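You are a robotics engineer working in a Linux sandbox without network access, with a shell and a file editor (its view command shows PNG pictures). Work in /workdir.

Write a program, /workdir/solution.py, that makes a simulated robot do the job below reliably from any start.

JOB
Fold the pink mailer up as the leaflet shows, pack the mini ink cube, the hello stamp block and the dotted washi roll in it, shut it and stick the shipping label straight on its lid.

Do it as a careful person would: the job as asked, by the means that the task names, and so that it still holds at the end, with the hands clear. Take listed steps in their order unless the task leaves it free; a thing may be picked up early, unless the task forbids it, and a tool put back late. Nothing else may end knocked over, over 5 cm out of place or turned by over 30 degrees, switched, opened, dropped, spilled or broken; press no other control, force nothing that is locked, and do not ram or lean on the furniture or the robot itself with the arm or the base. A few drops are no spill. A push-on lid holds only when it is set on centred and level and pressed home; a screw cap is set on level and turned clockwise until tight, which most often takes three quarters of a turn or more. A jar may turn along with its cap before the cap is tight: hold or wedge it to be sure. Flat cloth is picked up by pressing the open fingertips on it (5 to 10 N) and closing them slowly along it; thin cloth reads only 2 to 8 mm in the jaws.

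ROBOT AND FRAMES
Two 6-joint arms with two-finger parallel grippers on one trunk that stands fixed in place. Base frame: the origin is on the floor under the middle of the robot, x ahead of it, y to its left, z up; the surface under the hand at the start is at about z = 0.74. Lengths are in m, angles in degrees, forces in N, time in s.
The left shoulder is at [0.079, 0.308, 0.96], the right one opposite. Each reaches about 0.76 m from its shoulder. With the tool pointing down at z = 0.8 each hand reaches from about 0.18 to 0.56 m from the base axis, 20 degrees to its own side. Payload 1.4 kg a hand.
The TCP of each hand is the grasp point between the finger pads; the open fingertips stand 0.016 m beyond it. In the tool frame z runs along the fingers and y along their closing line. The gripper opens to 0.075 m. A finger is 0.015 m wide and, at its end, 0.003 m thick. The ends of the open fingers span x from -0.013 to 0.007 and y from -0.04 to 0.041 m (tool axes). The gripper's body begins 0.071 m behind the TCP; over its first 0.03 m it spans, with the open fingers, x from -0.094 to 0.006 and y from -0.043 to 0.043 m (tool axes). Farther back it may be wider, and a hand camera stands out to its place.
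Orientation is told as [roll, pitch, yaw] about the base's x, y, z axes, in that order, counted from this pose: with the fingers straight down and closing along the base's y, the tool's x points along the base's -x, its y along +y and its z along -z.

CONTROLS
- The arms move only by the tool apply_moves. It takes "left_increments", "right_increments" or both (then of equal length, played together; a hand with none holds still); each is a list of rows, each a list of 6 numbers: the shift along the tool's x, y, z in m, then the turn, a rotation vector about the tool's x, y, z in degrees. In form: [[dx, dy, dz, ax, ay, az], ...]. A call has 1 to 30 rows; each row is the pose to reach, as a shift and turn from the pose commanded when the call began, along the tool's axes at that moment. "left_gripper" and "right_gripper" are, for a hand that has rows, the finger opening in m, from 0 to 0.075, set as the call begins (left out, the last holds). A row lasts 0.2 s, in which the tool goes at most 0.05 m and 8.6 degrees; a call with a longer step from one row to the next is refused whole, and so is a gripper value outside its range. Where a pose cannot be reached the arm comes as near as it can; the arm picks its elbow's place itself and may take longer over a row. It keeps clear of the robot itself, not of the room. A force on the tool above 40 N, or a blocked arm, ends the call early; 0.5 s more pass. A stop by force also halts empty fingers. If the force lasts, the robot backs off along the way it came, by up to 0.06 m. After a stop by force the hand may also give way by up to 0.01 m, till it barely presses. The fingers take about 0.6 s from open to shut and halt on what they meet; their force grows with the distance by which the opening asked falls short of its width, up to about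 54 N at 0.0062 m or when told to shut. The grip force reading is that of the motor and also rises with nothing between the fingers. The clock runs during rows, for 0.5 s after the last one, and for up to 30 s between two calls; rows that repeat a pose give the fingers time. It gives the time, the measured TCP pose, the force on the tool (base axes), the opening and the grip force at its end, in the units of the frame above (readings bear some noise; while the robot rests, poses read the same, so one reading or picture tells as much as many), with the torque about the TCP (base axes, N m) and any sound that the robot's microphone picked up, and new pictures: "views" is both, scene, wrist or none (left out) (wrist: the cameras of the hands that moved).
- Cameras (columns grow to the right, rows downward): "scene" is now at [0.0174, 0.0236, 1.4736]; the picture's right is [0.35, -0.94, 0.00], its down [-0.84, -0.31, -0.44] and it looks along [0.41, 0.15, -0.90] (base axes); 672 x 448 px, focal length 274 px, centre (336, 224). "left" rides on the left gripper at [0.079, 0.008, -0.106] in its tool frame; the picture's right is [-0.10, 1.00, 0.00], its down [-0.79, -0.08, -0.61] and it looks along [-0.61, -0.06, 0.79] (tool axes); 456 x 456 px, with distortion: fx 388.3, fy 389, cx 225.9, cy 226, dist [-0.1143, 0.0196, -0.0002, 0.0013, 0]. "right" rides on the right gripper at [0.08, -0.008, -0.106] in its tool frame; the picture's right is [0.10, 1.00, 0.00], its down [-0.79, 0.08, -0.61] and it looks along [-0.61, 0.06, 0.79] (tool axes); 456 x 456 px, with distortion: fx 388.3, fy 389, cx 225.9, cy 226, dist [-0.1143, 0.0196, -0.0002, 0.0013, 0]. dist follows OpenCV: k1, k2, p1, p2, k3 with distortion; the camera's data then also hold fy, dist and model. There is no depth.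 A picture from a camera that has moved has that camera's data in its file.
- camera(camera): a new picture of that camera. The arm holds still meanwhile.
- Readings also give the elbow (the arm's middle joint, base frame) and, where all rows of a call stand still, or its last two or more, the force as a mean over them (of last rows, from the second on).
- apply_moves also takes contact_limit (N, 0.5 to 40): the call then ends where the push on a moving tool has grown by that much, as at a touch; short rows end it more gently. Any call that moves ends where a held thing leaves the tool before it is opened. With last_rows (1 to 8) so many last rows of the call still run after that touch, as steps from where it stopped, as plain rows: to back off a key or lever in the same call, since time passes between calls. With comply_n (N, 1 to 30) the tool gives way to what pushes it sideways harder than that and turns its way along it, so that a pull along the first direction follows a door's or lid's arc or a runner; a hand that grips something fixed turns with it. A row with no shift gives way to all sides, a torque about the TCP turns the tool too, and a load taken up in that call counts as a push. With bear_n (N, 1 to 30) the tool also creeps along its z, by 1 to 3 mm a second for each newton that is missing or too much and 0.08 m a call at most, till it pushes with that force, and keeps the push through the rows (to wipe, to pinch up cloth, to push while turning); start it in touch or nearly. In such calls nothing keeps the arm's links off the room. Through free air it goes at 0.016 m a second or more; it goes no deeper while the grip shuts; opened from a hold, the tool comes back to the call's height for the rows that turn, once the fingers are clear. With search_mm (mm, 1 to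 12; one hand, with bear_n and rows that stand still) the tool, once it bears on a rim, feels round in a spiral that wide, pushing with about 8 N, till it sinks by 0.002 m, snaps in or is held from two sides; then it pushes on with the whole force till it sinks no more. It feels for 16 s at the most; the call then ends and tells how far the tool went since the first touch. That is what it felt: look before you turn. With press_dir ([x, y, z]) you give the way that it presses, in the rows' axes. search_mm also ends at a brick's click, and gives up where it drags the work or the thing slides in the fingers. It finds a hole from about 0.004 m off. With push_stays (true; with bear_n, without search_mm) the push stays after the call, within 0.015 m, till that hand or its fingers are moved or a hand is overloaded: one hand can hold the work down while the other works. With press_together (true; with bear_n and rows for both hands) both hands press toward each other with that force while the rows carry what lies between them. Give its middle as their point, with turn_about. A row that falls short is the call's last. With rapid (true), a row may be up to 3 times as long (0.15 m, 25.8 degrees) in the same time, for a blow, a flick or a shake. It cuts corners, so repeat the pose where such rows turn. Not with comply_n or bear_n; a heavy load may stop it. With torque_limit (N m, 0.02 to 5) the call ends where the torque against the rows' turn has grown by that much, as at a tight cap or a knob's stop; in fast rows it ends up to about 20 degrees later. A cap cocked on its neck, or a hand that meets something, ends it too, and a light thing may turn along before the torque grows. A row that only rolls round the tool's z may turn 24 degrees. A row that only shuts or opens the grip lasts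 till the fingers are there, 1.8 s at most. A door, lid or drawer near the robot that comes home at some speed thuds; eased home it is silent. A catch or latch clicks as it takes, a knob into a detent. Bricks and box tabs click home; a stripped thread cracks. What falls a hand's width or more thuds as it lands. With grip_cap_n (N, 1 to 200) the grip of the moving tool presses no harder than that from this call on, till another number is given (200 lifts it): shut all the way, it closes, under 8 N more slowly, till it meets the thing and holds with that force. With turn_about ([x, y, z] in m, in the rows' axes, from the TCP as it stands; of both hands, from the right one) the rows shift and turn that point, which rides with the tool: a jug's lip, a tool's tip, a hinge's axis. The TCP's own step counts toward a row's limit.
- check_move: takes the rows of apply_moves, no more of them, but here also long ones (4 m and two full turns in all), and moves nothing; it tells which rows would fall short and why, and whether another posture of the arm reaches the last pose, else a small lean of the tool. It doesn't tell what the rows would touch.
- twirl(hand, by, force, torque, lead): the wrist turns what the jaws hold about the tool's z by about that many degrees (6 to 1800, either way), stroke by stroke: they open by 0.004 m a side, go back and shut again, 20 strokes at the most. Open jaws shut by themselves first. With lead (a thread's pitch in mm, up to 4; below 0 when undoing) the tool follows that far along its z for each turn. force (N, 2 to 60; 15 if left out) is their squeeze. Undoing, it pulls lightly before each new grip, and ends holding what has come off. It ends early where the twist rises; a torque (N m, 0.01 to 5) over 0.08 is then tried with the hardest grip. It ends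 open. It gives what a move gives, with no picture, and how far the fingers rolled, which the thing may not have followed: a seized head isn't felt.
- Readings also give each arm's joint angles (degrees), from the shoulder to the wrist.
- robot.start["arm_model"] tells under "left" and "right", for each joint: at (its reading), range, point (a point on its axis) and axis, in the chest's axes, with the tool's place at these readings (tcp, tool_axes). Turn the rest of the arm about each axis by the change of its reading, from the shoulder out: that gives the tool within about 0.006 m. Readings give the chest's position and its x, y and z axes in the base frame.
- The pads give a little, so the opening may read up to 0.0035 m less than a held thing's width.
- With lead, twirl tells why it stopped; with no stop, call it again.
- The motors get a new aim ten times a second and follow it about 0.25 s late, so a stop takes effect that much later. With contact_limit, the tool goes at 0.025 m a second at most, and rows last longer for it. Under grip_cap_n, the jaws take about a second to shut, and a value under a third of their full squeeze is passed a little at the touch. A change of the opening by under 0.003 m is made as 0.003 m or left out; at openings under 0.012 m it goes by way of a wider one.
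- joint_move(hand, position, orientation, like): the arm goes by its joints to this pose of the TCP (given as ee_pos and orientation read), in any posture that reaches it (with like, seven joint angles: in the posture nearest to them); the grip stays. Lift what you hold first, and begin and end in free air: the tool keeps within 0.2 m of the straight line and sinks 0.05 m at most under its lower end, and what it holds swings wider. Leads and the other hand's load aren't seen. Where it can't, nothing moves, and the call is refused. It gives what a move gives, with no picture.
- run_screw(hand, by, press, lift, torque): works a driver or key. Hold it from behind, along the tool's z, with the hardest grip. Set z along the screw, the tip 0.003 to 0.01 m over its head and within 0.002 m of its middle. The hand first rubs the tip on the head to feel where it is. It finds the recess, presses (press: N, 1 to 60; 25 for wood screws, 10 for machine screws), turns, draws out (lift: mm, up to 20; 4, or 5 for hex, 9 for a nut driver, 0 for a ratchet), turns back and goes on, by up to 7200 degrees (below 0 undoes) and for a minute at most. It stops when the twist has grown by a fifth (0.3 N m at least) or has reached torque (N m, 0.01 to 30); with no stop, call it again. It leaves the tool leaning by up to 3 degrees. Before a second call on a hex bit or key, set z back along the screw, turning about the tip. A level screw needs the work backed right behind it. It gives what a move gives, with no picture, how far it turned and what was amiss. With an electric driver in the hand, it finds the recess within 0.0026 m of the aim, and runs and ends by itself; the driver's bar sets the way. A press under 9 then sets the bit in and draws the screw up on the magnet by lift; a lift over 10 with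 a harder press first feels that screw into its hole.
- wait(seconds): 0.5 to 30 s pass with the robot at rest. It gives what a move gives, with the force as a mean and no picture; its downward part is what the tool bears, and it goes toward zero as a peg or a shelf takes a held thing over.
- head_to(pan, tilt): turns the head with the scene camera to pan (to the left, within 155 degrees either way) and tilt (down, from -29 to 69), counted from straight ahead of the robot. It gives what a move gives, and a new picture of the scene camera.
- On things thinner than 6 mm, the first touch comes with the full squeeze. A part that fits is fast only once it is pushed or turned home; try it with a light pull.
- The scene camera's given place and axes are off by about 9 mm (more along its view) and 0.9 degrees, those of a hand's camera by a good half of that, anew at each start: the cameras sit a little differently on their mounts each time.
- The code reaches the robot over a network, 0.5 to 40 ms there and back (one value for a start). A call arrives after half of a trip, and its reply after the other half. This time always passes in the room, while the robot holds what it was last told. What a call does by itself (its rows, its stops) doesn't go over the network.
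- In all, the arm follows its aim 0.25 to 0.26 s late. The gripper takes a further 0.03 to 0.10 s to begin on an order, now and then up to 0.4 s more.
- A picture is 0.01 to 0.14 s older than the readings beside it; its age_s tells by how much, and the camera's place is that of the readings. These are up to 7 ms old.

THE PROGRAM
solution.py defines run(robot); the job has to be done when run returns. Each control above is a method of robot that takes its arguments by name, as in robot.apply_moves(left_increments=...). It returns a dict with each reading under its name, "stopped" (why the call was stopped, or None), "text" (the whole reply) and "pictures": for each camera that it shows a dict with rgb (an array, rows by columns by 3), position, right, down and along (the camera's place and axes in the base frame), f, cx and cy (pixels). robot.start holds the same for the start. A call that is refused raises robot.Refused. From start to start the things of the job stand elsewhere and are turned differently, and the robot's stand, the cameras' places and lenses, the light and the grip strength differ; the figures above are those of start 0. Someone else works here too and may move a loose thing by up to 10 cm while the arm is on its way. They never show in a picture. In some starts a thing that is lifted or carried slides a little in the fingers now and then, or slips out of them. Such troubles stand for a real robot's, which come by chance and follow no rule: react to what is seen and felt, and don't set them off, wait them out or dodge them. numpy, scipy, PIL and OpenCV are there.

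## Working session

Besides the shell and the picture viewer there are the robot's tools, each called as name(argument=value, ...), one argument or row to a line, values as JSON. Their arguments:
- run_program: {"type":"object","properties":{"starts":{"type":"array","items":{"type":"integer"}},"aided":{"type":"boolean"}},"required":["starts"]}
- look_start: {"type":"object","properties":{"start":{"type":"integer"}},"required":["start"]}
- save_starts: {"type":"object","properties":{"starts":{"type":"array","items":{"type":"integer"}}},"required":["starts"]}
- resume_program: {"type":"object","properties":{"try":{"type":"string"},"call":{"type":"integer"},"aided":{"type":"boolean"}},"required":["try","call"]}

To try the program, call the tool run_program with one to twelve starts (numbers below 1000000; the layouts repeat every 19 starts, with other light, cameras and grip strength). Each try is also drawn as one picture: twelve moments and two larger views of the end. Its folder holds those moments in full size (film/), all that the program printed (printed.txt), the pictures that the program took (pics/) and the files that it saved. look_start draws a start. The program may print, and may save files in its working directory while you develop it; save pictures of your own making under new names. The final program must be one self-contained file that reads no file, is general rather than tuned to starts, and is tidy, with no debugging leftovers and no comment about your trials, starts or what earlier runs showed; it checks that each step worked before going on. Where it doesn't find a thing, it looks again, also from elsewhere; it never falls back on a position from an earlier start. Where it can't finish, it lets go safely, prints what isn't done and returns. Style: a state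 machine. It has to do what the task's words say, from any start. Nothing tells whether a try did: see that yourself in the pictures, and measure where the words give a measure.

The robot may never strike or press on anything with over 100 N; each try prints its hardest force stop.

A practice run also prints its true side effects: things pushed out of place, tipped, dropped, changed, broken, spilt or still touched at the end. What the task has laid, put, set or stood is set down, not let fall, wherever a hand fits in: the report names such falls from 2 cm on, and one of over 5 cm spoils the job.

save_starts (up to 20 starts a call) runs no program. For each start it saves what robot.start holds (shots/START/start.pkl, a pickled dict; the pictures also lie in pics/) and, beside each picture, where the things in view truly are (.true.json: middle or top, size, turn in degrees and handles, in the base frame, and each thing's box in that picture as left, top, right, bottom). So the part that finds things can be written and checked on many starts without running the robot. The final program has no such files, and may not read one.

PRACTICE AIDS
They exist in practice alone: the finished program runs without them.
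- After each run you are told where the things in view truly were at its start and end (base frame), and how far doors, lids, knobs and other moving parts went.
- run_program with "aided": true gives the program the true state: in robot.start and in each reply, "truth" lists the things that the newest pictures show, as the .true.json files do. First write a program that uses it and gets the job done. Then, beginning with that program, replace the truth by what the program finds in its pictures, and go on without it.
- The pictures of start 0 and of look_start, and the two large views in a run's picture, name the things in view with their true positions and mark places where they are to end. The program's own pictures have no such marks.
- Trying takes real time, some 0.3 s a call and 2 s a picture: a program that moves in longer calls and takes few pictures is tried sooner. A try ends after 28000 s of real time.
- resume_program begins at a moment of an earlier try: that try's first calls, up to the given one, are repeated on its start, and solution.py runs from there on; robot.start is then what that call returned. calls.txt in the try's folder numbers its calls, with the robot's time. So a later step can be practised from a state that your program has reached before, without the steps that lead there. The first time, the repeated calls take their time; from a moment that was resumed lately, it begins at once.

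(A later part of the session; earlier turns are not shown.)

```bash
cd /workdir && sed -n 292,392p src/60_job.py
```

```text
def put_aside(room, item, box, for_folding):
    spots = free_spots(room, item, box, for_folding)
    plan = parking(room, item, box, spots)
    bring, (hand, *how) = (transfer, plan) if plan else (tug, tugging(room, item, spots))
    item.pose = bring(room, item, hand, *how)
    room.body.grip(hand, OPEN)
    require(room.sees(item, room.body.view(hand)), f"the {item.name} is not where it was put")


# ---------------------------------------------------------------------------------------------
# The label. It is pinched by the end that overhangs its feeder and then stands out flat from the fingers.

LABEL_FREE = 58.0
LABEL_PLACE = vec(0, -20, 56)  # its middle on the shut lid


def label_grip(point, camera_side, heading, pitch=50, gap=0):
    """Fingers pointing ahead and down, one above the other, the camera to the left (1) or right (-1)."""
    z, x = vec(*polar(heading), 0), camera_side * vec(*polar(heading + 90), 0)
    return frame(point, turn(pitch * EY) @ np.array([x, cross(z, x), z]).T) @ frame((0, -camera_side * gap / 2, 0))


def laying(style, slope, up=0, back=0, gap=0):
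    """The hand's pose when the label's far end is on the lid and the rest slopes up to the fingers."""
    way = vec(*(LABEL_FREE * (1 - cos(slope)) - back) * polar(style[1]), LABEL_FREE * sin(slope) + up)
    return label_grip(LABEL_PLACE - 20 * EX + way, *style, gap=gap)


def at_feeder(label, style, ahead, up):
    return label.pose @ label_grip(vec(*ahead * polar(style[1]), label.height + up) - 21 * EX, *style)


def labelling_hand(room):
    return "left" if room.label.pose[1, 3] > room.tracker.box[1, 3] else "right"


def label_style(room, box):
    """A camera side and a heading with which the label can be both taken and laid, or None."""
    hand = labelling_hand(room)
    far_across = SIDE[hand] * box[1, 3] < -60  # the wrist then has to keep away from the other shoulder
    for heading, side in itertools.product((0, -10, 10, -20) if far_across else (10, 0, 20, 30, -10, -20), (1, -1)):
        style = side * SIDE[hand], heading * side * SIDE[hand]
        poses = [at_feeder(room.label, style, -19, 20), at_feeder(room.label, style, -11, 4),
                 box @ laying(style, 53, 25), box @ laying(style, 10, 4, 20)]
        if room.allows(hand, poses, 10, room.fixed, 6):
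            return style
    return None


# ---------------------------------------------------------------------------------------------
# The state machine. Each state does one step, checks it and names the next state.

BEARINGS = (  # of a hand's camera: its side of the hand, the hand's lean, which way it leans, the camera's distance
    (180, -15, 180, 260), (100, 0, 0, 225), (60, 25, 130, 215), (150, 25, 110, 225),
    (200, 30, 90, 215), (235, 5, 90, 205), (170, -5, 180, 195), (90, 22, 90, 235))


class Job:
    TRIES, VISITS = 6, 24  # how often a state may fail in a row, and how often it may be entered
    PARTS = {"pack": "folding the mailer up", "wing": "packing it", "take_label": "shutting it",
             "done": "sticking the label on"}  # each is complete once that state is reached

    def __init__(self, robot):
        self.robot, self.tracker = robot, Tracker()
        self.body = Body(robot, self.tracker)
        self.room = Room(self.body)
        self.hands = {name: Hand(name, self.room) for name in HANDS}
        self.worker, self.helper = self.hands.values()
        self.state, self.failures, self.history = "survey", 0, []
        self.style = None

    @property
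    def mishaps(self):
        return Trouble, ValueError, self.robot.Refused

    def swap_roles(self):
        self.worker, self.helper = self.helper, self.worker

    def varied(self, *choices):
        """The choice for this try."""
        return choices[self.failures % len(choices)]

    def crease(self, name):
        """Creases that exist twice are meant on the worker's side."""
        name = name.replace("_", " ")
        return name if name in CREASES else f"{self.worker.name} {name}"

    def angle(self, name):
        return self.tracker.angles[self.crease(name)]

    def measure(self, **bent):
        """Looks at the creases just worked, given with their likely angles."""
        self.room.look(bent={self.crease(name): angle for name, angle in bent.items()})

    def confirm(self, least, **bent):
        """Makes sure that the last of these creases stays bent. If it seems not to, it is also looked at from afar."""
        *_, name = bent
        self.measure(**bent)
        if self.angle(name) < least:
```

```bash
cd /workdir && cat src/55_hand.py
```

```text
# ---------------------------------------------------------------------------------------------
# Keeping clear of the room

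FEEDER = ((-16, 106), (-60, 60), (0, 74))  # in the label's frame
LEAFLET_FOOT, LEAFLET_SLOPE = 235.0, 0.535  # it leans back behind the mat
BOOTH_WALLS = 574.0  # to either side of the mat's middle


class Room:
    """Where things are, and whether an arm can go among them."""

    def __init__(self, body):
        self.body, self.tracker = body, body.tracker
        self.mat = None
        self.load = None  # the hand that holds an item, the item, and the pose in which it was taken
        self.label = Thing("shipping label", "white", (75, 50, 75), 180, ground=["black"])
        self.items = [Item("washi roll", "purple", (41, 41, 17), 15, 17, berth=(26, 3), lean=45),
                      Item("ink cube", "teal", (42, 42, 18), 90, 9, berth=(-20, 28), lean=26),
                      Item("stamp block", "tan", (52, 34, 19), 180, 15, berth=(-16, -33), lean=28)]
        self.walls, self.fixed, self.parked = None, None, {}
        self.shyness = 0  # extra distance from the robot's base

    def find_mat(self):
        view = self.body.view("scene")
        self.mat = find_mat(view, self.tracker.evidence(view, "green"))
        self.furnish()
        return view

    def furnish(self):
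        """Takes note of the walls, the leaflet and whatever else stands behind the mat, and of the label's feeder."""
        leaflet = [(LEAFLET_FOOT + LEAFLET_SLOPE * (z + 9) + x, y, z)
                   for x, y, z in lattice((0, 2), (-215, 215), (0, 258))]
        walls = [lattice((-700, 460), side * (BOOTH_WALLS + vec(0, 1)), (0, 520)) for side in (1, -1)]
        self.walls = skin([place(self.mat, wall) for wall in walls], 16)
        lumps = [place(self.mat, lump) for lump in (leaflet, lattice((280, 282), (-520, 520), (0, 110)))]
        if self.label.pose is not None:
            lumps.append(place(self.label.pose, lattice(*FEEDER)))
        self.fixed = np.vstack([self.walls, skin(lumps + [lattice(*BASE_PLATE + self.shyness * vec(-1, 1))], 16)])
        for hand in HANDS:
            poses = [stance((270, y * SIDE[hand], 200), 180) for y in range(450, 200, -15)]
            self.parked[hand] = next((pose for pose in poses if self.allows(
                hand, [pose, shifted(pose, 20 * SIDE[hand] * EY)], OPEN, self.fixed, 25)), poses[-1])

    def keep_from_base(self, shyness):
        if shyness != self.shyness and self.mat is not None:
            self.shyness = shyness
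            self.furnish()

    def other_arm(self, hand):
        other = OTHER[hand]
        return skin(arm_lumps(other, self.body.chain(other, self.body.joints(other)), self.body.gap(other)), 20)

    def obstacles(self, hand, but=None):
        """Points on everything except one thing and the hand's own arm."""
        things = [thing.points() for thing in (*self.items, self.label) if thing.pose is not None and thing is not but]
        return np.vstack([self.fixed, card_points(self.tracker.panels()), self.other_arm(hand), *things])

    def room_at(self, hand, joints, gap, points, enough=-np.inf):
        """The least clearance from the points and the mat over a list of joint angles, as far as it is enough."""
        least, corners = np.inf, hand_shape(hand, round(gap))[2]
        for q in joints:
            chain = self.body.chain(hand, q)
            least = min(least, clearance(hand, chain, gap, points), place(chain.pose, corners)[:, 2].min() + 3)
            if least < enough:
                break
        return least

    def allows(self, hand, poses, gap, points, margin=5.0):
        """Whether the hand reaches the poses and keeps a margin from the points there."""
        if min(solve_arm(hand, pose)[1] for pose in poses) < 0:
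            return False
        joints, spare = zip(*(self.body.joints_for(hand, pose) for pose in poses))
        return min(spare) > 4 and self.room_at(hand, joints, gap, points, margin) >= margin

    def travel(self, hand, pose, gap):
        """Takes a free hand to a pose by the first of several ways that keeps clear of everything."""
        start, points = self.body.goal(hand), self.obstacles(hand)
        ways, outward = [[start, pose]], SIDE[hand] * EY
        detours = ((20, 0), (60, 0), (20, 60), (60, 60), (110, 0), (110, 70), (40, 140), (110, 140), (180, 70))
        for level, (rise, aside) in itertools.product(sorted((start[2, 3], pose[2, 3]), reverse=True), detours):
            first, last = (shifted(end, aside * outward + max(level + rise - end[2, 3], 0) * EZ) for end in ways[0])
            ways += [[start, last, pose], [start, first, pose], [start, first, last, pose]]
        ways += [[start, shifted(start, 50 * EZ), self.parked[hand], shifted(pose, aside * outward + 70 * EZ), pose]
                 for aside in (0, 70)]
        ends = [self.body.joints_for(hand, end)[0] for end in (start, pose)]
        wanted, best, chosen = min(14.0, self.room_at(hand, ends, gap, points)) - 2, -np.inf, None
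        for way in itertools.takewhile(lambda _: best < wanted, ways):
            joints, spare = zip(*(self.body.joints_for(hand, stop) for stop in way))
            if min(spare[1:]) >= 1:
                path = np.vstack([np.linspace(a, b, int(np.abs((a - b) * (2, 2, 2, 1, 1, 0.7)).max() / 4) + 3)[1:]
                                  for a, b in zip(joints, joints[1:])])
                room = self.room_at(hand, path, gap, points, best)
                if room > best:
                    best, chosen = room, way
        require(best > min(wanted, 4) - 3, f"the {hand} hand finds no free way")
        for stop in chosen[1:]:
            self.body.swing({hand: stop}, {hand: gap})

    def park(self, hand):
        self.travel(hand, self.parked[hand], OPEN)

    def vantage(self, hand, target, camera_side, lean, towards, distance):
        """Brings a hand's camera to look at a point, if there is room for that. Returns the picture or None."""
        rotation = stance(target, SIDE[hand] * camera_side, (lean, SIDE[hand] * towards))
        pose = rotation @ frame(-place(CAMERA_MOUNT[hand], distance * EZ))
        if not self.allows(hand, [pose], OPEN, self.obstacles(hand), 24):
            return None
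        self.travel(hand, pose, OPEN)
        return self.body.view(hand)

    def sees(self, thing, view):
        if view is None:
            return False
        hidden = self.tracker.robot_mask(view)
        if thing is not self.label:
            hidden = np.maximum(hidden, view.mask_of([place(self.label.pose, lattice((-45, 106), *FEEDER[1:]))], 2))
        found = thing.find(view, hidden, self.mat)
        if found and PANELS["floor"].covers(place(inverse(self.tracker.box), [thing.pose[:3, 3]]))[0]:
            thing.find(view, hidden, self.mat, CARD)
        return found

    def search(self, thing):
        """Finds a thing with the scene camera, or else by looking over the mat with the hands' cameras."""
        view = self.body.view("scene")
        if self.sees(thing, view):
            return
        for hand in HANDS:
            self.park(hand)
        view = self.body.view("scene")
        if self.sees(thing, view):
            return
        spots = place(self.mat, lattice((-130, 10, 150), (-320, -160, 0, 160, 320), [thing.height]))
        hidden = view.read(cv2.blur(1 - view.tinted("green") - view.tinted("pink"), (45, 45)), spots)
        moved = 0 if thing.pose is None else norm(spots - thing.pose[:3, 3])
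        for spot in spots[np.argsort(moved / 200 - hidden)]:
            hand = "left" if spot[1] > 0 else "right"
            home = SIDE[hand] * atan2(*(SHOULDER[hand] - spot)[1::-1])
            bearings = [(home + side, -18, home + side) for side in (0, -90, 60)]
            bearings += [(home, 12, home), (90, 30, -40), (90, 25, 0)]
            views = (self.vantage(hand, spot, *bearing, 270) for bearing in bearings)
            if self.sees(thing, next((view for view in views if view), None)):
                return
        raise Trouble(f"the {thing.name} is nowhere to be seen")

    def look(self, hands=HANDS, bent=None):
        """Fits the mailer to new pictures. bent gives the likely angles of the creases that were just worked."""
        tracker = self.tracker
        views = [self.body.view(name) for name in (*hands, "scene")]
        tracker.loosen(4, 2.5)
        for crease, angle in (bent or {}).items():
            tracker.expect(crease, angle, 6)
        state, cover = tracker.state, tracker.cover
        for reach, twist in ((0, 0), (30, 20), (130, 60), (130, 180)):
            tracker.state, tracker.cover = state.copy(), cover.copy()
            if reach:
                tracker.aim(views[-1])
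                tracker.find_box(views[-1], plan_of(tracker.box), reach, twist)
                if "back" not in tracker.locked and tracker.angles["back"] > 45:
                    tracker.find_angle(views, "back")
            for crease in bent or {}:
                tracker.find_angle(views, crease)
            if reach or tracker.misfit(views[-1]) < 0.08:
                tracker.update(views)
                if tracker.agreement() > 0.55:
                    return views
        tracker.state, tracker.cover = state, cover
        raise Trouble("the mailer does not look as expected")


class Hand:
    """A hand at work on the mailer. Poses and pushes are told in the mailer's frame as for the left hand;
    the right hand mirrors them."""

    def __init__(self, name, room):
        self.name, self.room, self.body, self.tracker = name, room, room.body, room.tracker
        self.mirror = np.diag([1.0, SIDE[name], 1.0, 1.0])
        self.holds, self.at_work = None, False

    def axes(self):
        return (self.tracker.box @ self.mirror)[:3, :3]

    def world(self, pose):
        return self.tracker.box @ self.mirror @ pose @ self.mirror

    def local(self, pose):
        return self.mirror @ inverse(self.tracker.box) @ pose @ self.mirror

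    def here(self):
        return self.local(self.body.goal(self.name))

    def miss(self):
        """By how much the fingertips are off where they were sent."""
        return (self.local(self.body.pose(self.name)) - self.here())[:3, 3]

    def gap(self):
        return self.body.gap(self.name)

    def angle(self, crease):
        return self.tracker.angles[f"{self.name} {crease}"]

    def expect(self, angles):
        for crease, angle in angles.items():
            self.tracker.expect(f"{self.name} {crease}", angle, 4)

    def roomiest(self, poses, gap, force):
        """The pose for pressing down in which the hand is clearest of its limits, the room and the other arm.
        The robot also keeps the pose that is asked for, which lies deeper, well away from its base."""
        name, other, body = self.name, OTHER[self.name], self.body
        points, base = np.vstack([self.room.fixed, self.room.other_arm(name)]), skin([lattice(*BASE_PLATE)], 16)
        other_chain = body.chain(other, body.joints(other))

        def room(pose):
            q, spare = body.joints_for(name, self.world(pose))
            asked = Chain(name, q + give_for(name, q, -force * EZ))
            upper_arm = skin(arm_lumps(name, asked, gap)[-1:], 20)
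            return min(spare, clearance(name, body.chain(name, q), gap, points), clearance(name, asked, gap, base) - 13,
                       clearance(other, other_chain, body.gap(other), upper_arm))

        return max(poses, key=room)

    def off_the_walls(self, pose):
        """The pose, with the hand more upright if its wrist would come near a side wall of the booth."""
        def room(pose):
            chain = self.body.chain(self.name, self.body.joints_for(self.name, self.world(pose))[0])
            return min(16, clearance(self.name, chain, 0, self.room.walls))

        return max((frame(pose[:3, 3], turn(tilt * EX) @ pose[:3, :3]) for tilt in (0, 6, 12, 18)), key=room)

    def travel(self, pose, gap=0):
        self.let_go()
        self.room.travel(self.name, self.world(pose), gap)
        self.at_work = False

    def park(self):
        self.travel(self.local(self.room.parked[self.name]), OPEN)

    def approach(self, pose, gap=0):
        """Goes to a pose near the mailer and looks from there; follows if the mailer has been moved."""
        for _ in range(3):
            self.travel(pose, gap)
            self.room.look([self.name])
            if apart(self.here(), pose)[0] < 8:
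                return
        raise Trouble("the mailer does not stay in its place")

    def go(self, *poses, push=(0, 0, 0), **options):
        self.at_work = True
        self.body.move(self.name, *map(self.world, poses), push=np.array(push, float) @ self.axes().T, **options)

    def by(self, *shift, **options):
        self.go(shifted(self.here(), vec(*shift)), **options)

    def stroke(self, poses, pushes, speed=60.0, **options):
        """Goes through poses, each with its own push."""
        last, was = self.here(), self.body.arms[self.name].push @ self.axes()
        rows, forces = [], []
        for pose, push in zip(poses, np.array(pushes, float)):
            steps = in_steps({self.name: [last, pose]}, speed * ROW_TIME, 6)[self.name]
            rows += steps
            forces += list(np.linspace(was, push, len(steps) + 1)[1:])
            last, was = pose, push
        self.go(*rows, push=forces, speed=1.5 * speed, **options)

    def settle(self):
        self.body.settle(self.name)

    def pinch(self, force, **options):
        self.body.grip(self.name, 0, grip_cap_n=force, **options)

    def dwell(self, seconds):
        self.body.note(self.body.robot.wait(seconds=seconds))

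    def let_go(self):
        """Ends a hold and lifts the hand off."""
        if self.holds:
            pinching, self.holds = self.holds == "pinch", None
            self.go(self.here())
            if pinching:
                self.go(self.here(), gap=30, grip_cap_n=200)
            self.by(0, 0, 45 if pinching else 20)
            self.body.arms[self.name].in_step = False

    def back_off(self):
        """Draws the hand out from wherever a failed step has left it."""
        caught = self.at_work and not self.holds
        self.let_go()
        self.at_work, here = False, self.body.pose(self.name)
        self.body.move(self.name, here)
        if caught or norm(card_points(self.tracker.panels()) - here[:3, 3]).min() < 25:
            ways = [shifted(here @ frame((up - 48) * EZ), up * EZ) for up in (0, 24, 48)]
            free = (way for way in ways if self.room.allows(self.name, [way], self.gap(), self.room.fixed))
            self.body.move(self.name, next(free, ways[-1]), speed=40)
        self.body.arms[self.name].in_step = False

    def stand_by(self):
        """Waits beside the mailer, with the camera on it."""
        self.travel(stance((0, 225, 125), 90, (20, 90)), OPEN)
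```

```bash
cd /workdir && dev/py dev/build.py dev && tail -5 solution.py | cut -c1-200 && df -h /workdir | tail -1
```

```text
    except Exception as e: log('!!',traceback.format_exc()[-700:])

RESUME=None
UNTIL=['']
MAXFAIL=99
/dev/vda        252G   19G   63G  23% /
```

run_program(
  starts=[234,235,236,237,239,240,241,242,243,244,245,246],
  aided=true,
)

```text
start 234: the program ran to its end; ended at 1026 s after 721 calls; force stops 0; side effects: none; picture: runs/121_start234/film.png
truly, at the start (base frame, m): pink mailer middle [0.377, 0.034, 0.75], turned 155.0 degrees; mini ink cube middle [0.418, 0.385, 0.758], turned -140.0 degrees; pink mailer inside top [0.376, 0.03, 0.752], turned 155.0 degrees; hello stamp block middle [0.264, 0.382, 0.758], turned 72.0 degrees; dotted washi roll middle [0.537, 0.18, 0.757], turned -10.0 degrees; shipping label middle [0.396, -0.29, 0.824], turned -89.0 degrees; pink mailer right front ear middle [0.318, 0.147, 0.75], turned to -0.0 degrees (shut 90.0, open 0.0); label feeder middle [0.441, -0.289, 0.786], turned -89.0 degrees; pink mailer right wall top middle [0.251, 0.093, 0.75], turned to -0.0 degrees (shut 90.0, open 0.0); pink mailer right outer wall middle [0.278, 0.081, 0.75], turned to 0.0 degrees (shut 90.0, open 0.0); pink mailer front wall middle [0.411, 0.104, 0.75], turned to 0.0 degrees (shut 90.0, open 0.0); pink mailer right inner wall middle [0.225, 0.106, 0.75], turned to -0.0 degrees (shut 90.0, open 0.0); green project mat middle [0.374, 0.024, 0.744], turned -89.0 degrees; pink mailer right back ear middle [0.252, 0.008, 0.75], turned to 0.0 degrees (shut 90.0, open 0.0); pink mailer tuck flap middle [0.28, -0.172, 0.75], turned to -0.0 degrees (shut 90.0, open 0.0); pink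 mailer left front ear middle [0.503, 0.059, 0.75], turned to -0.0 degrees (shut 90.0, open 0.0)
truly, at the end (base frame, m): shipping label middle [0.356, 0.014, 0.803], turned -88.0 degrees; label feeder middle [0.442, -0.289, 0.786], turned -89.0 degrees; pink mailer left wall top middle [0.352, 0.113, 0.803], turned to 92.2 degrees (shut 90.0, open 0.0); pink mailer left outer wall middle [0.351, 0.116, 0.777], turned to 89.5 degrees (shut 90.0, open 0.0); pink mailer left inner wall middle [0.352, 0.109, 0.778], turned to 87.0 degrees (shut 90.0, open 0.0); pink mailer right wall top middle [0.355, -0.048, 0.804], turned to 88.7 degrees (shut 90.0, open 0.0); pink mailer right outer wall middle [0.356, -0.051, 0.777], turned to 89.5 degrees (shut 90.0, open 0.0); pink mailer right inner wall middle [0.355, -0.044, 0.778], turned to 90.5 degrees (shut 90.0, open 0.0)
truly, parts that move: pink mailer right front ear turns from 90 (shut) to 0 (open) degrees: -0 at the start, -0 to 157.1 on the way, 89.4 at the end; pink mailer right wall top turns from 90 (shut) to 0 (open) degrees: -0 at the start, -0.2 to 99.4 on the way, 88.7 at the end; pink mailer right outer wall turns from 90 (shut) to 0 (open) degrees: 0 at the start, 0 to 90.5 on the way, 89.5 at the end; pink mailer front wall turns from 90 (shut) to 0 (open) degrees: 0 at the start, 0 to 91.3 on the way, 89.3 at the end; pink mailer right inner wall turns from 90 (shut) to 0 (open) degrees: -0 at the start, -0 to 110.6 on the way, 90.5 at the end; pink mailer right back ear turns from 90 (shut) to 0 (open) degrees: 0 at the start, -1.1 to 154.2 on the way, 90.1 at the end; pink mailer tuck flap turns from 90 (shut) to 0 (open) degrees: -0 at the start, -0.8 to 116.8 on the way, 88 at the end; pink mailer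 left front ear turns from 90 (shut) to 0 (open) degrees: -0 at the start, -0 to 151.6 on the way, 89.4 at the end
The mailer is folded, packed, shut and labelled.

start 235: the program ran to its end; ended at 1216 s after 840 calls; force stops 0; side effects: none; picture: runs/121_start235/film.png
truly, at the start (base frame, m): pink mailer middle [0.256, 0.02, 0.75], turned -90.0 degrees; mini ink cube middle [0.497, 0.242, 0.758], turned 91.0 degrees; pink mailer inside top [0.26, 0.02, 0.752], turned -90.0 degrees; hello stamp block middle [0.347, 0.23, 0.758], turned -2.0 degrees; dotted washi roll middle [0.482, 0.121, 0.757], turned -74.0 degrees; shipping label middle [0.344, -0.296, 0.824], turned -90.0 degrees; pink mailer right back ear middle [0.332, -0.083, 0.75], turned to 0.0 degrees (shut 90.0, open 0.0); pink mailer right outer wall middle [0.255, -0.09, 0.75], turned to 0.0 degrees (shut 90.0, open 0.0); pink mailer right wall top middle [0.255, -0.12, 0.75], turned to -0.0 degrees (shut 90.0, open 0.0); pink mailer right inner wall middle [0.254, -0.149, 0.75], turned to -0.0 degrees (shut 90.0, open 0.0); pink mailer right lid wing middle [0.41, -0.072, 0.75], turned to 0.0 degrees (shut 90.0, open 0.0); pink mailer back wall middle [0.334, 0.019, 0.75], turned to -0.0 degrees (shut 90.0, open 0.0); green project mat middle [0.331, 0.019, 0.744], turned -90.0 degrees; pink mailer lid middle [0.41, 0.019, 0.75], turned to -0.0 degrees (shut 90.0, open 0.0); pink mailer right front ear middle [0.178, -0.082, 0.75], turned to -0.0 degrees (shut 90.0, open 0.0); pink mailer left wall top middle [0.257, 0.16, 0.75], turned to -0.0 degrees (shut 90.0, open 0.0)
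truly, at the end (base frame, m): shipping label middle [0.36, 0.011, 0.803], turned -91.0 degrees; label feeder middle [0.389, -0.296, 0.786], turned -91.0 degrees; pink mailer left wall top middle [0.363, 0.11, 0.804], turned to 88.3 degrees (shut 90.0, open 0.0); pink mailer left outer wall middle [0.363, 0.114, 0.777], turned to 89.5 degrees (shut 90.0, open 0.0); pink mailer left inner wall middle [0.363, 0.107, 0.778], turned to 90.9 degrees (shut 90.0, open 0.0); pink mailer right wall top middle [0.359, -0.05, 0.803], turned to 91.6 degrees (shut 90.0, open 0.0); pink mailer right outer wall middle [0.359, -0.053, 0.777], turned to 89.5 degrees (shut 90.0, open 0.0); pink mailer right inner wall middle [0.359, -0.046, 0.778], turned to 87.6 degrees (shut 90.0, open 0.0); pink mailer right lid wing middle [0.36, -0.04, 0.782], turned to 94.3 degrees (shut 90.0, open 0.0)
truly, parts that move: pink mailer right back ear turns from 90 (shut) to 0 (open) degrees: 0 at the start, -2.4 to 155.7 on the way, 89.5 at the end; pink mailer right outer wall turns from 90 (shut) to 0 (open) degrees: 0 at the start, 0 to 90.5 on the way, 89.5 at the end; pink mailer right wall top turns from 90 (shut) to 0 (open) degrees: -0 at the start, -0.2 to 99 on the way, 91.6 at the end; pink mailer right inner wall turns from 90 (shut) to 0 (open) degrees: -0 at the start, -0 to 109.9 on the way, 87.6 at the end; pink mailer right lid wing turns from 90 (shut) to 0 (open) degrees: 0 at the start, 0 to 158.7 on the way, 94.3 at the end; pink mailer back wall turns from 90 (shut) to 0 (open) degrees: -0 at the start, -0 to 143.9 on the way, 91.2 at the end; pink mailer lid turns from 90 (shut) to 0 (open) degrees: -0 at the start, -8.8 to 91.5 on the way, 91.5 at the end; pink mailer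 right front ear turns from 90 (shut) to 0 (open) degrees: -0 at the start, -0 to 156 on the way, 89.4 at the end
The mailer is folded, packed, shut and labelled.

start 236: the program ran to its end; ended at 1107 s after 753 calls; force stops 0; side effects: none; picture: runs/121_start236/film.png
truly, at the start (base frame, m): pink mailer middle [0.293, -0.016, 0.75], turned -90.0 degrees; mini ink cube middle [0.407, 0.316, 0.758], turned -170.0 degrees; pink mailer inside top [0.297, -0.016, 0.752], turned -90.0 degrees; hello stamp block middle [0.334, 0.298, 0.758], turned -136.0 degrees; dotted washi roll middle [0.516, 0.162, 0.757], turned -178.0 degrees; shipping label middle [0.383, -0.331, 0.824], turned -90.0 degrees; pink mailer right outer wall middle [0.293, -0.126, 0.75], turned to 0.0 degrees (shut 90.0, open 0.0); pink mailer right front ear middle [0.216, -0.118, 0.75], turned to -0.0 degrees (shut 90.0, open 0.0); pink mailer front wall middle [0.215, -0.016, 0.75], turned to 0.0 degrees (shut 90.0, open 0.0); pink mailer right wall top middle [0.293, -0.156, 0.75], turned to -0.0 degrees (shut 90.0, open 0.0); pink mailer right back ear middle [0.369, -0.118, 0.75], turned to 0.0 degrees (shut 90.0, open 0.0); pink mailer back wall middle [0.371, -0.016, 0.75], turned to -0.0 degrees (shut 90.0, open 0.0); pink mailer right inner wall middle [0.293, -0.185, 0.75], turned to -0.0 degrees (shut 90.0, open 0.0); green project mat middle [0.368, -0.016, 0.744], turned -90.0 degrees; pink mailer left front ear middle [0.216, 0.086, 0.75], turned to -0.0 degrees (shut 90.0, open 0.0); pink mailer left outer wall middle [0.292, 0.094, 0.75], turned to 0.0 degrees (shut 90.0, open 0.0)
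truly, at the end (base frame, m): pink mailer inside top [0.363, -0.008, 0.752], turned -89.0 degrees; shipping label middle [0.358, -0.03, 0.803], turned -89.0 degrees; label feeder middle [0.429, -0.331, 0.786], turned -90.0 degrees; pink mailer left wall top middle [0.357, 0.072, 0.804], turned to 89.2 degrees (shut 90.0, open 0.0); pink mailer left inner wall middle [0.357, 0.068, 0.778], turned to 90.0 degrees (shut 90.0, open 0.0); pink mailer right wall top middle [0.361, -0.088, 0.803], turned to 90.7 degrees (shut 90.0, open 0.0); pink mailer right outer wall middle [0.361, -0.092, 0.777], turned to 89.5 degrees (shut 90.0, open 0.0); pink mailer right inner wall middle [0.361, -0.085, 0.778], turned to 88.6 degrees (shut 90.0, open 0.0); pink mailer right lid wing middle [0.361, -0.079, 0.782], turned to 93.9 degrees (shut 90.0, open 0.0)
truly, parts that move: pink mailer right outer wall turns from 90 (shut) to 0 (open) degrees: 0 at the start, 0 to 90.5 on the way, 89.5 at the end; pink mailer right front ear turns from 90 (shut) to 0 (open) degrees: -0 at the start, -0 to 154.8 on the way, 89.4 at the end; pink mailer front wall turns from 90 (shut) to 0 (open) degrees: 0 at the start, 0 to 91.3 on the way, 89.3 at the end; pink mailer right wall top turns from 90 (shut) to 0 (open) degrees: -0 at the start, -0.2 to 98.7 on the way, 90.7 at the end; pink mailer right back ear turns from 90 (shut) to 0 (open) degrees: 0 at the start, -4.1 to 155.1 on the way, 89.5 at the end; pink mailer back wall turns from 90 (shut) to 0 (open) degrees: -0 at the start, -0 to 143.7 on the way, 91.2 at the end; pink mailer right inner wall turns from 90 (shut) to 0 (open) degrees: -0 at the start, -0 to 110.2 on the way, 88.6 at the end; pink mailer left front ear turns from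 90 (shut) to 0 (open) degrees: -0 at the start, -0 to 153.5 on the way, 89.4 at the end
pack: the washi roll has been moved
The mailer is folded, packed, shut and labelled.

start 237: the program ran to its end; ended at 1304 s after 933 calls; force stops 0; side effects: none; picture: runs/121_start237/film.png
truly, at the start (base frame, m): pink mailer middle [0.394, 0.002, 0.75], turned -89.0 degrees; mini ink cube middle [0.301, 0.192, 0.758], turned -7.0 degrees; pink mailer inside top [0.398, 0.002, 0.752], turned -89.0 degrees; hello stamp block middle [0.609, 0.216, 0.758], turned 114.0 degrees; dotted washi roll middle [0.438, 0.296, 0.757], turned -146.0 degrees; shipping label middle [0.49, -0.312, 0.824], turned -89.0 degrees; pink mailer left inner wall middle [0.392, 0.171, 0.75], turned to -0.0 degrees (shut 90.0, open 0.0); pink mailer left wall top middle [0.392, 0.142, 0.75], turned to -0.0 degrees (shut 90.0, open 0.0); pink mailer left front ear middle [0.316, 0.103, 0.75], turned to -0.0 degrees (shut 90.0, open 0.0); pink mailer left outer wall middle [0.393, 0.112, 0.75], turned to 0.0 degrees (shut 90.0, open 0.0); pink mailer left back ear middle [0.469, 0.105, 0.75], turned to 0.0 degrees (shut 90.0, open 0.0); pink mailer front wall middle [0.317, 0.001, 0.75], turned to 0.0 degrees (shut 90.0, open 0.0); pink mailer left lid wing middle [0.548, 0.095, 0.75], turned to 0.0 degrees (shut 90.0, open 0.0); pink mailer back wall middle [0.473, 0.003, 0.75], turned to -0.0 degrees (shut 90.0, open 0.0); green project mat middle [0.469, 0.003, 0.744], turned -89.0 degrees; label feeder middle [0.535, -0.311, 0.786], turned -89.0 degrees
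truly, at the end (base frame, m): shipping label middle [0.345, -0.008, 0.803], turned -92.0 degrees; label feeder middle [0.535, -0.311, 0.786], turned -89.0 degrees; pink mailer left wall top middle [0.348, 0.093, 0.803], turned to 92.3 degrees (shut 90.0, open 0.0); pink mailer left inner wall middle [0.347, 0.09, 0.778], turned to 86.9 degrees (shut 90.0, open 0.0); pink mailer right wall top middle [0.344, -0.067, 0.804], turned to 87.7 degrees (shut 90.0, open 0.0); pink mailer right outer wall middle [0.344, -0.07, 0.777], turned to 89.5 degrees (shut 90.0, open 0.0); pink mailer right inner wall middle [0.344, -0.063, 0.778], turned to 91.5 degrees (shut 90.0, open 0.0)
truly, parts that move: pink mailer left inner wall turns from 90 (shut) to 0 (open) degrees: -0 at the start, -0 to 110.1 on the way, 86.9 at the end; pink mailer left wall top turns from 90 (shut) to 0 (open) degrees: -0 at the start, -0 to 99.3 on the way, 92.3 at the end; pink mailer left front ear turns from 90 (shut) to 0 (open) degrees: -0 at the start, -0 to 153.3 on the way, 89.4 at the end; pink mailer left outer wall turns from 90 (shut) to 0 (open) degrees: 0 at the start, 0 to 90.5 on the way, 89.5 at the end; pink mailer left back ear turns from 90 (shut) to 0 (open) degrees: 0 at the start, -24.5 to 153 on the way, 89.4 at the end; pink mailer front wall turns from 90 (shut) to 0 (open) degrees: 0 at the start, 0 to 91.3 on the way, 89.3 at the end; pink mailer left lid wing turns from 90 (shut) to 0 (open) degrees: 0 at the start, 0 to 162.5 on the way, 92 at the end; pink mailer back wall turns from 90 (shut) to 0 (open) degrees: -0 at the start, -0.1 to 146.8 on the way, 91.2 at the end
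side_wall: a move was cut short (the arm would meet the robot's body)
side_wall: the right outer fold does not hold
side_wall: a move was cut short (the arm would meet the robot's body)
side_wall: a move was cut short (the arm would meet the robot's body)
side_wall: a move was cut short (the arm would meet the robot's body)
pack: the ink cube is not in the fingers
pack: the stamp block has been moved
The mailer is folded, packed, shut and labelled.

start 239: the program ran to its end; ended at 1122 s after 775 calls; force stops 0; side effects: none; picture: runs/121_start239/film.png
truly, at the start (base frame, m): pink mailer middle [0.319, -0.081, 0.75], turned -97.0 degrees; mini ink cube middle [0.203, 0.204, 0.758], turned -34.0 degrees; pink mailer inside top [0.323, -0.081, 0.752], turned -97.0 degrees; hello stamp block middle [0.421, 0.188, 0.758], turned 83.0 degrees; dotted washi roll middle [0.3, 0.301, 0.757], turned 8.0 degrees; shipping label middle [0.381, -0.309, 0.824], turned -92.0 degrees; pink mailer front wall middle [0.242, -0.071, 0.75], turned to 0.0 degrees (shut 90.0, open 0.0); pink mailer left front ear middle [0.256, 0.03, 0.75], turned to -0.0 degrees (shut 90.0, open 0.0); pink mailer right front ear middle [0.231, -0.173, 0.75], turned to -0.0 degrees (shut 90.0, open 0.0); pink mailer left outer wall middle [0.333, 0.029, 0.75], turned to 0.0 degrees (shut 90.0, open 0.0); pink mailer right outer wall middle [0.306, -0.19, 0.75], turned to 0.0 degrees (shut 90.0, open 0.0); pink mailer back wall middle [0.397, -0.09, 0.75], turned to -0.0 degrees (shut 90.0, open 0.0); green project mat middle [0.374, 0.007, 0.744], turned -92.0 degrees; pink mailer left wall top middle [0.336, 0.058, 0.75], turned to -0.0 degrees (shut 90.0,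 open 0.0); pink mailer right wall top middle [0.302, -0.219, 0.75], turned to -0.0 degrees (shut 90.0, open 0.0); pink mailer left back ear middle [0.408, 0.012, 0.75], turned to 0.0 degrees (shut 90.0, open 0.0)
truly, at the end (base frame, m): shipping label middle [0.357, -0.006, 0.803], turned -90.0 degrees; label feeder middle [0.426, -0.31, 0.786], turned -92.0 degrees; pink mailer left wall top middle [0.36, 0.095, 0.804], turned to 86.6 degrees (shut 90.0, open 0.0); pink mailer left outer wall middle [0.36, 0.098, 0.777], turned to 89.5 degrees (shut 90.0, open 0.0); pink mailer left inner wall middle [0.36, 0.091, 0.778], turned to 92.6 degrees (shut 90.0, open 0.0); pink mailer right wall top middle [0.357, -0.066, 0.804], turned to 85.6 degrees (shut 90.0, open 0.0); pink mailer right outer wall middle [0.357, -0.069, 0.777], turned to 89.5 degrees (shut 90.0, open 0.0); pink mailer right inner wall middle [0.357, -0.062, 0.778], turned to 93.6 degrees (shut 90.0, open 0.0)
truly, parts that move: pink mailer front wall turns from 90 (shut) to 0 (open) degrees: 0 at the start, 0 to 91.3 on the way, 89.2 at the end; pink mailer left front ear turns from 90 (shut) to 0 (open) degrees: -0 at the start, -0 to 150.9 on the way, 89.4 at the end; pink mailer right front ear turns from 90 (shut) to 0 (open) degrees: -0 at the start, -0 to 156.2 on the way, 89.4 at the end; pink mailer left outer wall turns from 90 (shut) to 0 (open) degrees: 0 at the start, 0 to 90.5 on the way, 89.5 at the end; pink mailer right outer wall turns from 90 (shut) to 0 (open) degrees: 0 at the start, 0 to 90.5 on the way, 89.5 at the end; pink mailer back wall turns from 90 (shut) to 0 (open) degrees: -0 at the start, -0 to 146.1 on the way, 91.3 at the end; pink mailer left wall top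 turns from 90 (shut) to 0 (open) degrees: -0 at the start, -0 to 98.3 on the way, 86.6 at the end; pink mailer right wall top turns from 90 (shut) to 0 (open) degrees: -0 at the start, -0.2 to 98.7 on the way, 85.6 at the end
pack: a move was cut short (the arm would meet the robot's body)
The mailer is folded, packed, shut and labelled.

start 240: the program ran to its end; ended at 1055 s after 723 calls; force stops 0; side effects: none; picture: runs/121_start240/film.png
truly, at the start (base frame, m): pink mailer middle [0.361, 0.146, 0.75], turned -104.0 degrees; mini ink cube middle [0.25, 0.336, 0.758], turned -121.0 degrees; pink mailer inside top [0.365, 0.145, 0.752], turned -104.0 degrees; dotted washi roll middle [0.519, 0.283, 0.757], turned -36.0 degrees; shipping label middle [0.428, -0.197, 0.824], turned -91.0 degrees; pink mailer right front ear middle [0.261, 0.066, 0.75], turned to -0.0 degrees (shut 90.0, open 0.0); pink mailer right wall top middle [0.326, 0.01, 0.75], turned to -0.0 degrees (shut 90.0, open 0.0); pink mailer right inner wall middle [0.319, -0.018, 0.75], turned to -0.0 degrees (shut 90.0, open 0.0); pink mailer right outer wall middle [0.334, 0.039, 0.75], turned to 0.0 degrees (shut 90.0, open 0.0); pink mailer left front ear middle [0.312, 0.264, 0.75], turned to -0.0 degrees (shut 90.0, open 0.0); pink mailer right back ear middle [0.41, 0.028, 0.75], turned to 0.0 degrees (shut 90.0, open 0.0); pink mailer front wall middle [0.286, 0.165, 0.75], turned to 0.0 degrees (shut 90.0, open 0.0); pink mailer left wall top middle [0.396, 0.281, 0.75], turned to -0.0 degrees (shut 90.0, open 0.0); pink mailer left outer wall middle [0.388, 0.252, 0.75], turned to 0.0 degrees (shut 90.0, open 0.0); pink mailer left inner wall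 middle [0.403, 0.309, 0.75], turned to -0.0 degrees (shut 90.0, open 0.0); green project mat middle [0.417, 0.119, 0.744], turned -91.0 degrees
truly, at the end (base frame, m): pink mailer middle [0.359, 0.12, 0.75], turned -91.0 degrees; shipping label middle [0.357, 0.101, 0.803], turned -93.0 degrees; label feeder middle [0.474, -0.197, 0.786], turned -91.0 degrees; pink mailer left wall top middle [0.359, 0.2, 0.803], turned to 91.8 degrees (shut 90.0, open 0.0); pink mailer left outer wall middle [0.359, 0.203, 0.777], turned to 89.5 degrees (shut 90.0, open 0.0); pink mailer left inner wall middle [0.359, 0.196, 0.778], turned to 87.5 degrees (shut 90.0, open 0.0); pink mailer lid middle [0.359, 0.12, 0.801], turned to 91.4 degrees (shut 90.0, open 0.0); pink mailer front wall middle [0.307, 0.12, 0.777], turned to 89.2 degrees (shut 90.0, open 0.0); pink mailer tuck flap middle [0.31, 0.12, 0.776], turned to 88.1 degrees (shut 90.0, open 0.0); pink mailer back wall middle [0.409, 0.119, 0.777], turned to 91.3 degrees (shut 90.0, open 0.0); green project mat middle [0.417, 0.119, 0.744], turned -91.0 degrees; pink mailer right wall top middle [0.358, 0.04, 0.804], turned to 86.0 degrees (shut 90.0, open 0.0); pink mailer right outer wall middle [0.358, 0.036, 0.777], turned to 89.5 degrees (shut 90.0, open 0.0); pink mailer right inner wall middle [0.358, 0.043, 0.778], turned to 93.2 degrees (shut 90.0, open 0.0)
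truly, parts that move: pink mailer right front ear turns from 90 (shut) to 0 (open) degrees: -0 at the start, -0 to 153.3 on the way, 89.4 at the end; pink mailer right wall top turns from 90 (shut) to 0 (open) degrees: -0 at the start, -0.2 to 98.6 on the way, 86 at the end; pink mailer right inner wall turns from 90 (shut) to 0 (open) degrees: -0 at the start, -0 to 109.9 on the way, 93.2 at the end; pink mailer right outer wall turns from 90 (shut) to 0 (open) degrees: 0 at the start, 0 to 90.5 on the way, 89.5 at the end; pink mailer left front ear turns from 90 (shut) to 0 (open) degrees: -0 at the start, -0 to 150.9 on the way, 89.4 at the end; pink mailer right back ear turns from 90 (shut) to 0 (open) degrees: 0 at the start, -8.8 to 154.1 on the way, 89.8 at the end; pink mailer front wall turns from 90 (shut) to 0 (open) degrees: 0 at the start, 0 to 91.3 on the way, 89.2 at the end; pink mailer left wall top turns from 90 (shut) to 0 (open) degrees: -0 at the start, -0 to 98.8 on the way, 91.8 at the end
The mailer is folded, packed, shut and labelled.

start 241: the program ran to its end; ended at 1111 s after 773 calls; force stops 0; side effects: none; picture: runs/121_start241/film.png
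truly, at the start (base frame, m): pink mailer middle [0.279, 0.04, 0.75], turned -86.0 degrees; mini ink cube middle [0.271, 0.296, 0.758], turned -9.0 degrees; pink mailer inside top [0.283, 0.04, 0.752], turned -86.0 degrees; hello stamp block middle [0.264, 0.374, 0.758], turned 89.0 degrees; dotted washi roll middle [0.369, 0.25, 0.757], turned 78.0 degrees; shipping label middle [0.338, -0.306, 0.824], turned -90.0 degrees; pink mailer left inner wall middle [0.266, 0.208, 0.75], turned to -0.0 degrees (shut 90.0, open 0.0); pink mailer right outer wall middle [0.288, -0.07, 0.75], turned to 0.0 degrees (shut 90.0, open 0.0); pink mailer left wall top middle [0.268, 0.179, 0.75], turned to -0.0 degrees (shut 90.0, open 0.0); pink mailer right wall top middle [0.29, -0.099, 0.75], turned to -0.0 degrees (shut 90.0, open 0.0); pink mailer right front ear middle [0.211, -0.068, 0.75], turned to -0.0 degrees (shut 90.0, open 0.0); green project mat middle [0.322, 0.009, 0.744], turned -90.0 degrees; pink mailer right inner wall middle [0.292, -0.128, 0.75], turned to -0.0 degrees (shut 90.0, open 0.0); pink mailer right back ear middle [0.363, -0.056, 0.75], turned to 0.0 degrees (shut 90.0, open 0.0); pink mailer left back ear middle [0.347, 0.148, 0.75], turned to 0.0 degrees (shut 90.0, open 0.0); pink mailer front wall middle [0.202, 0.034, 0.75], turned to 0.0 degrees (shut 90.0, open 0.0)
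truly, at the end (base frame, m): shipping label middle [0.352, -0.005, 0.803], turned -94.0 degrees; label feeder middle [0.383, -0.305, 0.786], turned -90.0 degrees; pink mailer left wall top middle [0.359, 0.099, 0.803], turned to 93.9 degrees (shut 90.0, open 0.0); pink mailer left inner wall middle [0.359, 0.095, 0.777], turned to 85.3 degrees (shut 90.0, open 0.0); pink mailer right wall top middle [0.353, -0.062, 0.803], turned to 91.8 degrees (shut 90.0, open 0.0); pink mailer right outer wall middle [0.353, -0.065, 0.777], turned to 89.5 degrees (shut 90.0, open 0.0); pink mailer right inner wall middle [0.353, -0.058, 0.778], turned to 87.5 degrees (shut 90.0, open 0.0)
truly, parts that move: pink mailer left inner wall turns from 90 (shut) to 0 (open) degrees: -0 at the start, -0 to 110.1 on the way, 85.3 at the end; pink mailer right outer wall turns from 90 (shut) to 0 (open) degrees: 0 at the start, 0 to 90.5 on the way, 89.5 at the end; pink mailer left wall top turns from 90 (shut) to 0 (open) degrees: -0 at the start, -0 to 99.2 on the way, 93.9 at the end; pink mailer right wall top turns from 90 (shut) to 0 (open) degrees: -0 at the start, -0.2 to 99.4 on the way, 91.8 at the end; pink mailer right front ear turns from 90 (shut) to 0 (open) degrees: -0 at the start, -0 to 155.1 on the way, 89.4 at the end; pink mailer right inner wall turns from 90 (shut) to 0 (open) degrees: -0 at the start, -0 to 110.2 on the way, 87.5 at the end; pink mailer right back ear turns from 90 (shut) to 0 (open) degrees: 0 at the start, -9.3 to 155.1 on the way, 90 at the end; pink mailer left back ear turns from 90 (shut) to 0 (open) degrees: 0 at the start, -24 to 153.6 on the way, 89.5 at the end
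The mailer is folded, packed, shut and labelled.

start 242: the program ran to its end; ended at 1080 s after 738 calls; force stops 0; side effects: none; picture: runs/121_start242/film.png
truly, at the start (base frame, m): pink mailer middle [0.477, 0.015, 0.75], turned -149.0 degrees; mini ink cube middle [0.322, 0.148, 0.758], turned -54.0 degrees; pink mailer inside top [0.479, 0.012, 0.752], turned -149.0 degrees; hello stamp block middle [0.491, 0.21, 0.758], turned 96.0 degrees; dotted washi roll middle [0.544, 0.309, 0.757], turned -116.0 degrees; shipping label middle [0.477, -0.369, 0.824], turned -91.0 degrees; pink mailer right inner wall middle [0.333, -0.072, 0.75], turned to -0.0 degrees (shut 90.0, open 0.0); pink mailer right wall top middle [0.357, -0.057, 0.75], turned to -0.0 degrees (shut 90.0, open 0.0); pink mailer front wall middle [0.437, 0.082, 0.75], turned to 0.0 degrees (shut 90.0, open 0.0); pink mailer right outer wall middle [0.383, -0.041, 0.75], turned to 0.0 degrees (shut 90.0, open 0.0); pink mailer right front ear middle [0.35, 0.028, 0.75], turned to -0.0 degrees (shut 90.0, open 0.0); pink mailer right back ear middle [0.429, -0.103, 0.75], turned to 0.0 degrees (shut 90.0, open 0.0); pink mailer left front ear middle [0.525, 0.134, 0.75], turned to -0.0 degrees (shut 90.0, open 0.0); green project mat middle [0.468, -0.054, 0.744], turned -91.0 degrees; pink mailer right lid wing middle [0.479, -0.165, 0.75], turned to 0.0 degrees (shut 90.0, open 0.0); pink mailer left outer wall middle [0.572, 0.072, 0.75], turned to 0.0 degrees (shut 90.0, open 0.0)
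truly, at the end (base frame, m): shipping label middle [0.364, -0.02, 0.803], turned -91.0 degrees; label feeder middle [0.522, -0.37, 0.786], turned -91.0 degrees; pink mailer left wall top middle [0.368, 0.08, 0.804], turned to 88.2 degrees (shut 90.0, open 0.0); pink mailer left outer wall middle [0.368, 0.083, 0.777], turned to 89.5 degrees (shut 90.0, open 0.0); pink mailer left inner wall middle [0.368, 0.076, 0.778], turned to 91.0 degrees (shut 90.0, open 0.0); pink mailer right wall top middle [0.365, -0.081, 0.803], turned to 90.9 degrees (shut 90.0, open 0.0); pink mailer right outer wall middle [0.365, -0.084, 0.777], turned to 89.5 degrees (shut 90.0, open 0.0); pink mailer right inner wall middle [0.365, -0.077, 0.778], turned to 88.3 degrees (shut 90.0, open 0.0); pink mailer lid middle [0.367, -0.001, 0.801], turned to 91.5 degrees (shut 90.0, open 0.0); pink mailer front wall middle [0.315, 0.001, 0.777], turned to 89.3 degrees (shut 90.0, open 0.0); pink mailer tuck flap middle [0.318, 0.0, 0.776], turned to 88.0 degrees (shut 90.0, open 0.0)
truly, parts that move: pink mailer right inner wall turns from 90 (shut) to 0 (open) degrees: -0 at the start, -0 to 110.1 on the way, 88.3 at the end; pink mailer right wall top turns from 90 (shut) to 0 (open) degrees: -0 at the start, -0.2 to 99.3 on the way, 90.9 at the end; pink mailer front wall turns from 90 (shut) to 0 (open) degrees: 0 at the start, 0 to 91.3 on the way, 89.3 at the end; pink mailer right outer wall turns from 90 (shut) to 0 (open) degrees: 0 at the start, -0.1 to 90.5 on the way, 89.5 at the end; pink mailer right front ear turns from 90 (shut) to 0 (open) degrees: -0 at the start, -0 to 153.1 on the way, 89.4 at the end; pink mailer right back ear turns from 90 (shut) to 0 (open) degrees: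 0 at the start, -8.6 to 156.5 on the way, 90.1 at the end; pink mailer left front ear turns from 90 (shut) to 0 (open) degrees: -0 at the start, -0 to 151.9 on the way, 89.4 at the end; pink mailer right lid wing turns from 90 (shut) to 0 (open) degrees: 0 at the start, 0 to 158.6 on the way, 94.2 at the end
The mailer is folded, packed, shut and labelled.

start 243: the program ran to its end; ended at 1199 s after 826 calls; force stops 0; side effects: none; picture: runs/121_start243/film.png
truly, at the start (base frame, m): pink mailer middle [0.424, -0.052, 0.75], turned 121.0 degrees; mini ink cube middle [0.198, 0.212, 0.758], turned 45.0 degrees; pink mailer inside top [0.42, -0.055, 0.752], turned 121.0 degrees; hello stamp block middle [0.294, 0.18, 0.758], turned -162.0 degrees; dotted washi roll middle [0.42, 0.172, 0.757], turned -10.0 degrees; shipping label middle [0.383, -0.375, 0.824], turned -91.0 degrees; pink mailer lid middle [0.291, -0.132, 0.75], turned to -0.0 degrees (shut 90.0, open 0.0); pink mailer right inner wall middle [0.336, 0.092, 0.75], turned to -0.0 degrees (shut 90.0, open 0.0); pink mailer left lid wing middle [0.338, -0.211, 0.75], turned to 0.0 degrees (shut 90.0, open 0.0); pink mailer back wall middle [0.357, -0.093, 0.75], turned to -0.0 degrees (shut 90.0, open 0.0); pink mailer tuck flap middle [0.229, -0.17, 0.75], turned to -0.0 degrees (shut 90.0, open 0.0); pink mailer right wall top middle [0.351, 0.067, 0.75], turned to -0.0 degrees (shut 90.0, open 0.0); pink mailer left back ear middle [0.411, -0.18, 0.75], turned to 0.0 degrees (shut 90.0, open 0.0); pink mailer right lid wing middle [0.244, -0.055, 0.75], turned to 0.0 degrees (shut 90.0, open 0.0); pink mailer right outer wall middle [0.367, 0.042, 0.75], turned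 to 0.0 degrees (shut 90.0, open 0.0); green project mat middle [0.374, -0.06, 0.744], turned -91.0 degrees
truly, at the end (base frame, m): shipping label middle [0.356, -0.083, 0.803], turned -91.0 degrees; label feeder middle [0.428, -0.376, 0.786], turned -91.0 degrees; pink mailer right wall top middle [0.356, -0.143, 0.804], turned to 88.7 degrees (shut 90.0, open 0.0); pink mailer right outer wall middle [0.356, -0.146, 0.777], turned to 89.5 degrees (shut 90.0, open 0.0); pink mailer right inner wall middle [0.356, -0.139, 0.778], turned to 90.5 degrees (shut 90.0, open 0.0); pink mailer right lid wing middle [0.356, -0.133, 0.782], turned to 94.1 degrees (shut 90.0, open 0.0); pink mailer left wall top middle [0.358, 0.018, 0.804], turned to 83.5 degrees (shut 90.0, open 0.0); pink mailer left outer wall middle [0.358, 0.021, 0.777], turned to 89.5 degrees (shut 90.0, open 0.0); pink mailer left inner wall middle [0.358, 0.014, 0.779], turned to 95.6 degrees (shut 90.0, open 0.0); pink mailer lid middle [0.357, -0.062, 0.801], turned to 91.4 degrees (shut 90.0, open 0.0); pink mailer front wall middle [0.305, -0.062, 0.777], turned to 89.2 degrees (shut 90.0, open 0.0); pink mailer tuck flap middle [0.308, -0.062, 0.776], turned to 88.1 degrees (shut 90.0, open 0.0)
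truly, parts that move: pink mailer lid turns from 90 (shut) to 0 (open) degrees: -0 at the start, -8.7 to 91.5 on the way, 91.4 at the end; pink mailer right inner wall turns from 90 (shut) to 0 (open) degrees: -0 at the start, -0 to 110.2 on the way, 90.5 at the end; pink mailer left lid wing turns from 90 (shut) to 0 (open) degrees: 0 at the start, 0 to 157.8 on the way, 93.7 at the end; pink mailer back wall turns from 90 (shut) to 0 (open) degrees: -0 at the start, -0 to 144.8 on the way, 91.3 at the end; pink mailer tuck flap turns from 90 (shut) to 0 (open) degrees: -0 at the start, -0.6 to 113.2 on the way, 88.1 at the end; pink mailer right wall top turns from 90 (shut) to 0 (open) degrees: -0 at the start, -0.2 to 98.8 on the way, 88.7 at the end; pink mailer left back ear turns from 90 (shut) to 0 (open) degrees: 0 at the start, -19.2 to 151.9 on the way, 89.4 at the end; pink mailer right lid wing turns from 90 (shut) to 0 (open) degrees: 0 at the start, 0 to 158.4 on the way, 94.1 at the end
calibrate: a move was cut short (the arm would meet the robot's body)
The mailer is folded, packed, shut and labelled.

start 244: the program ran to its end; ended at 1063 s after 728 calls; force stops 0; side effects: none; picture: runs/121_start244/film.png
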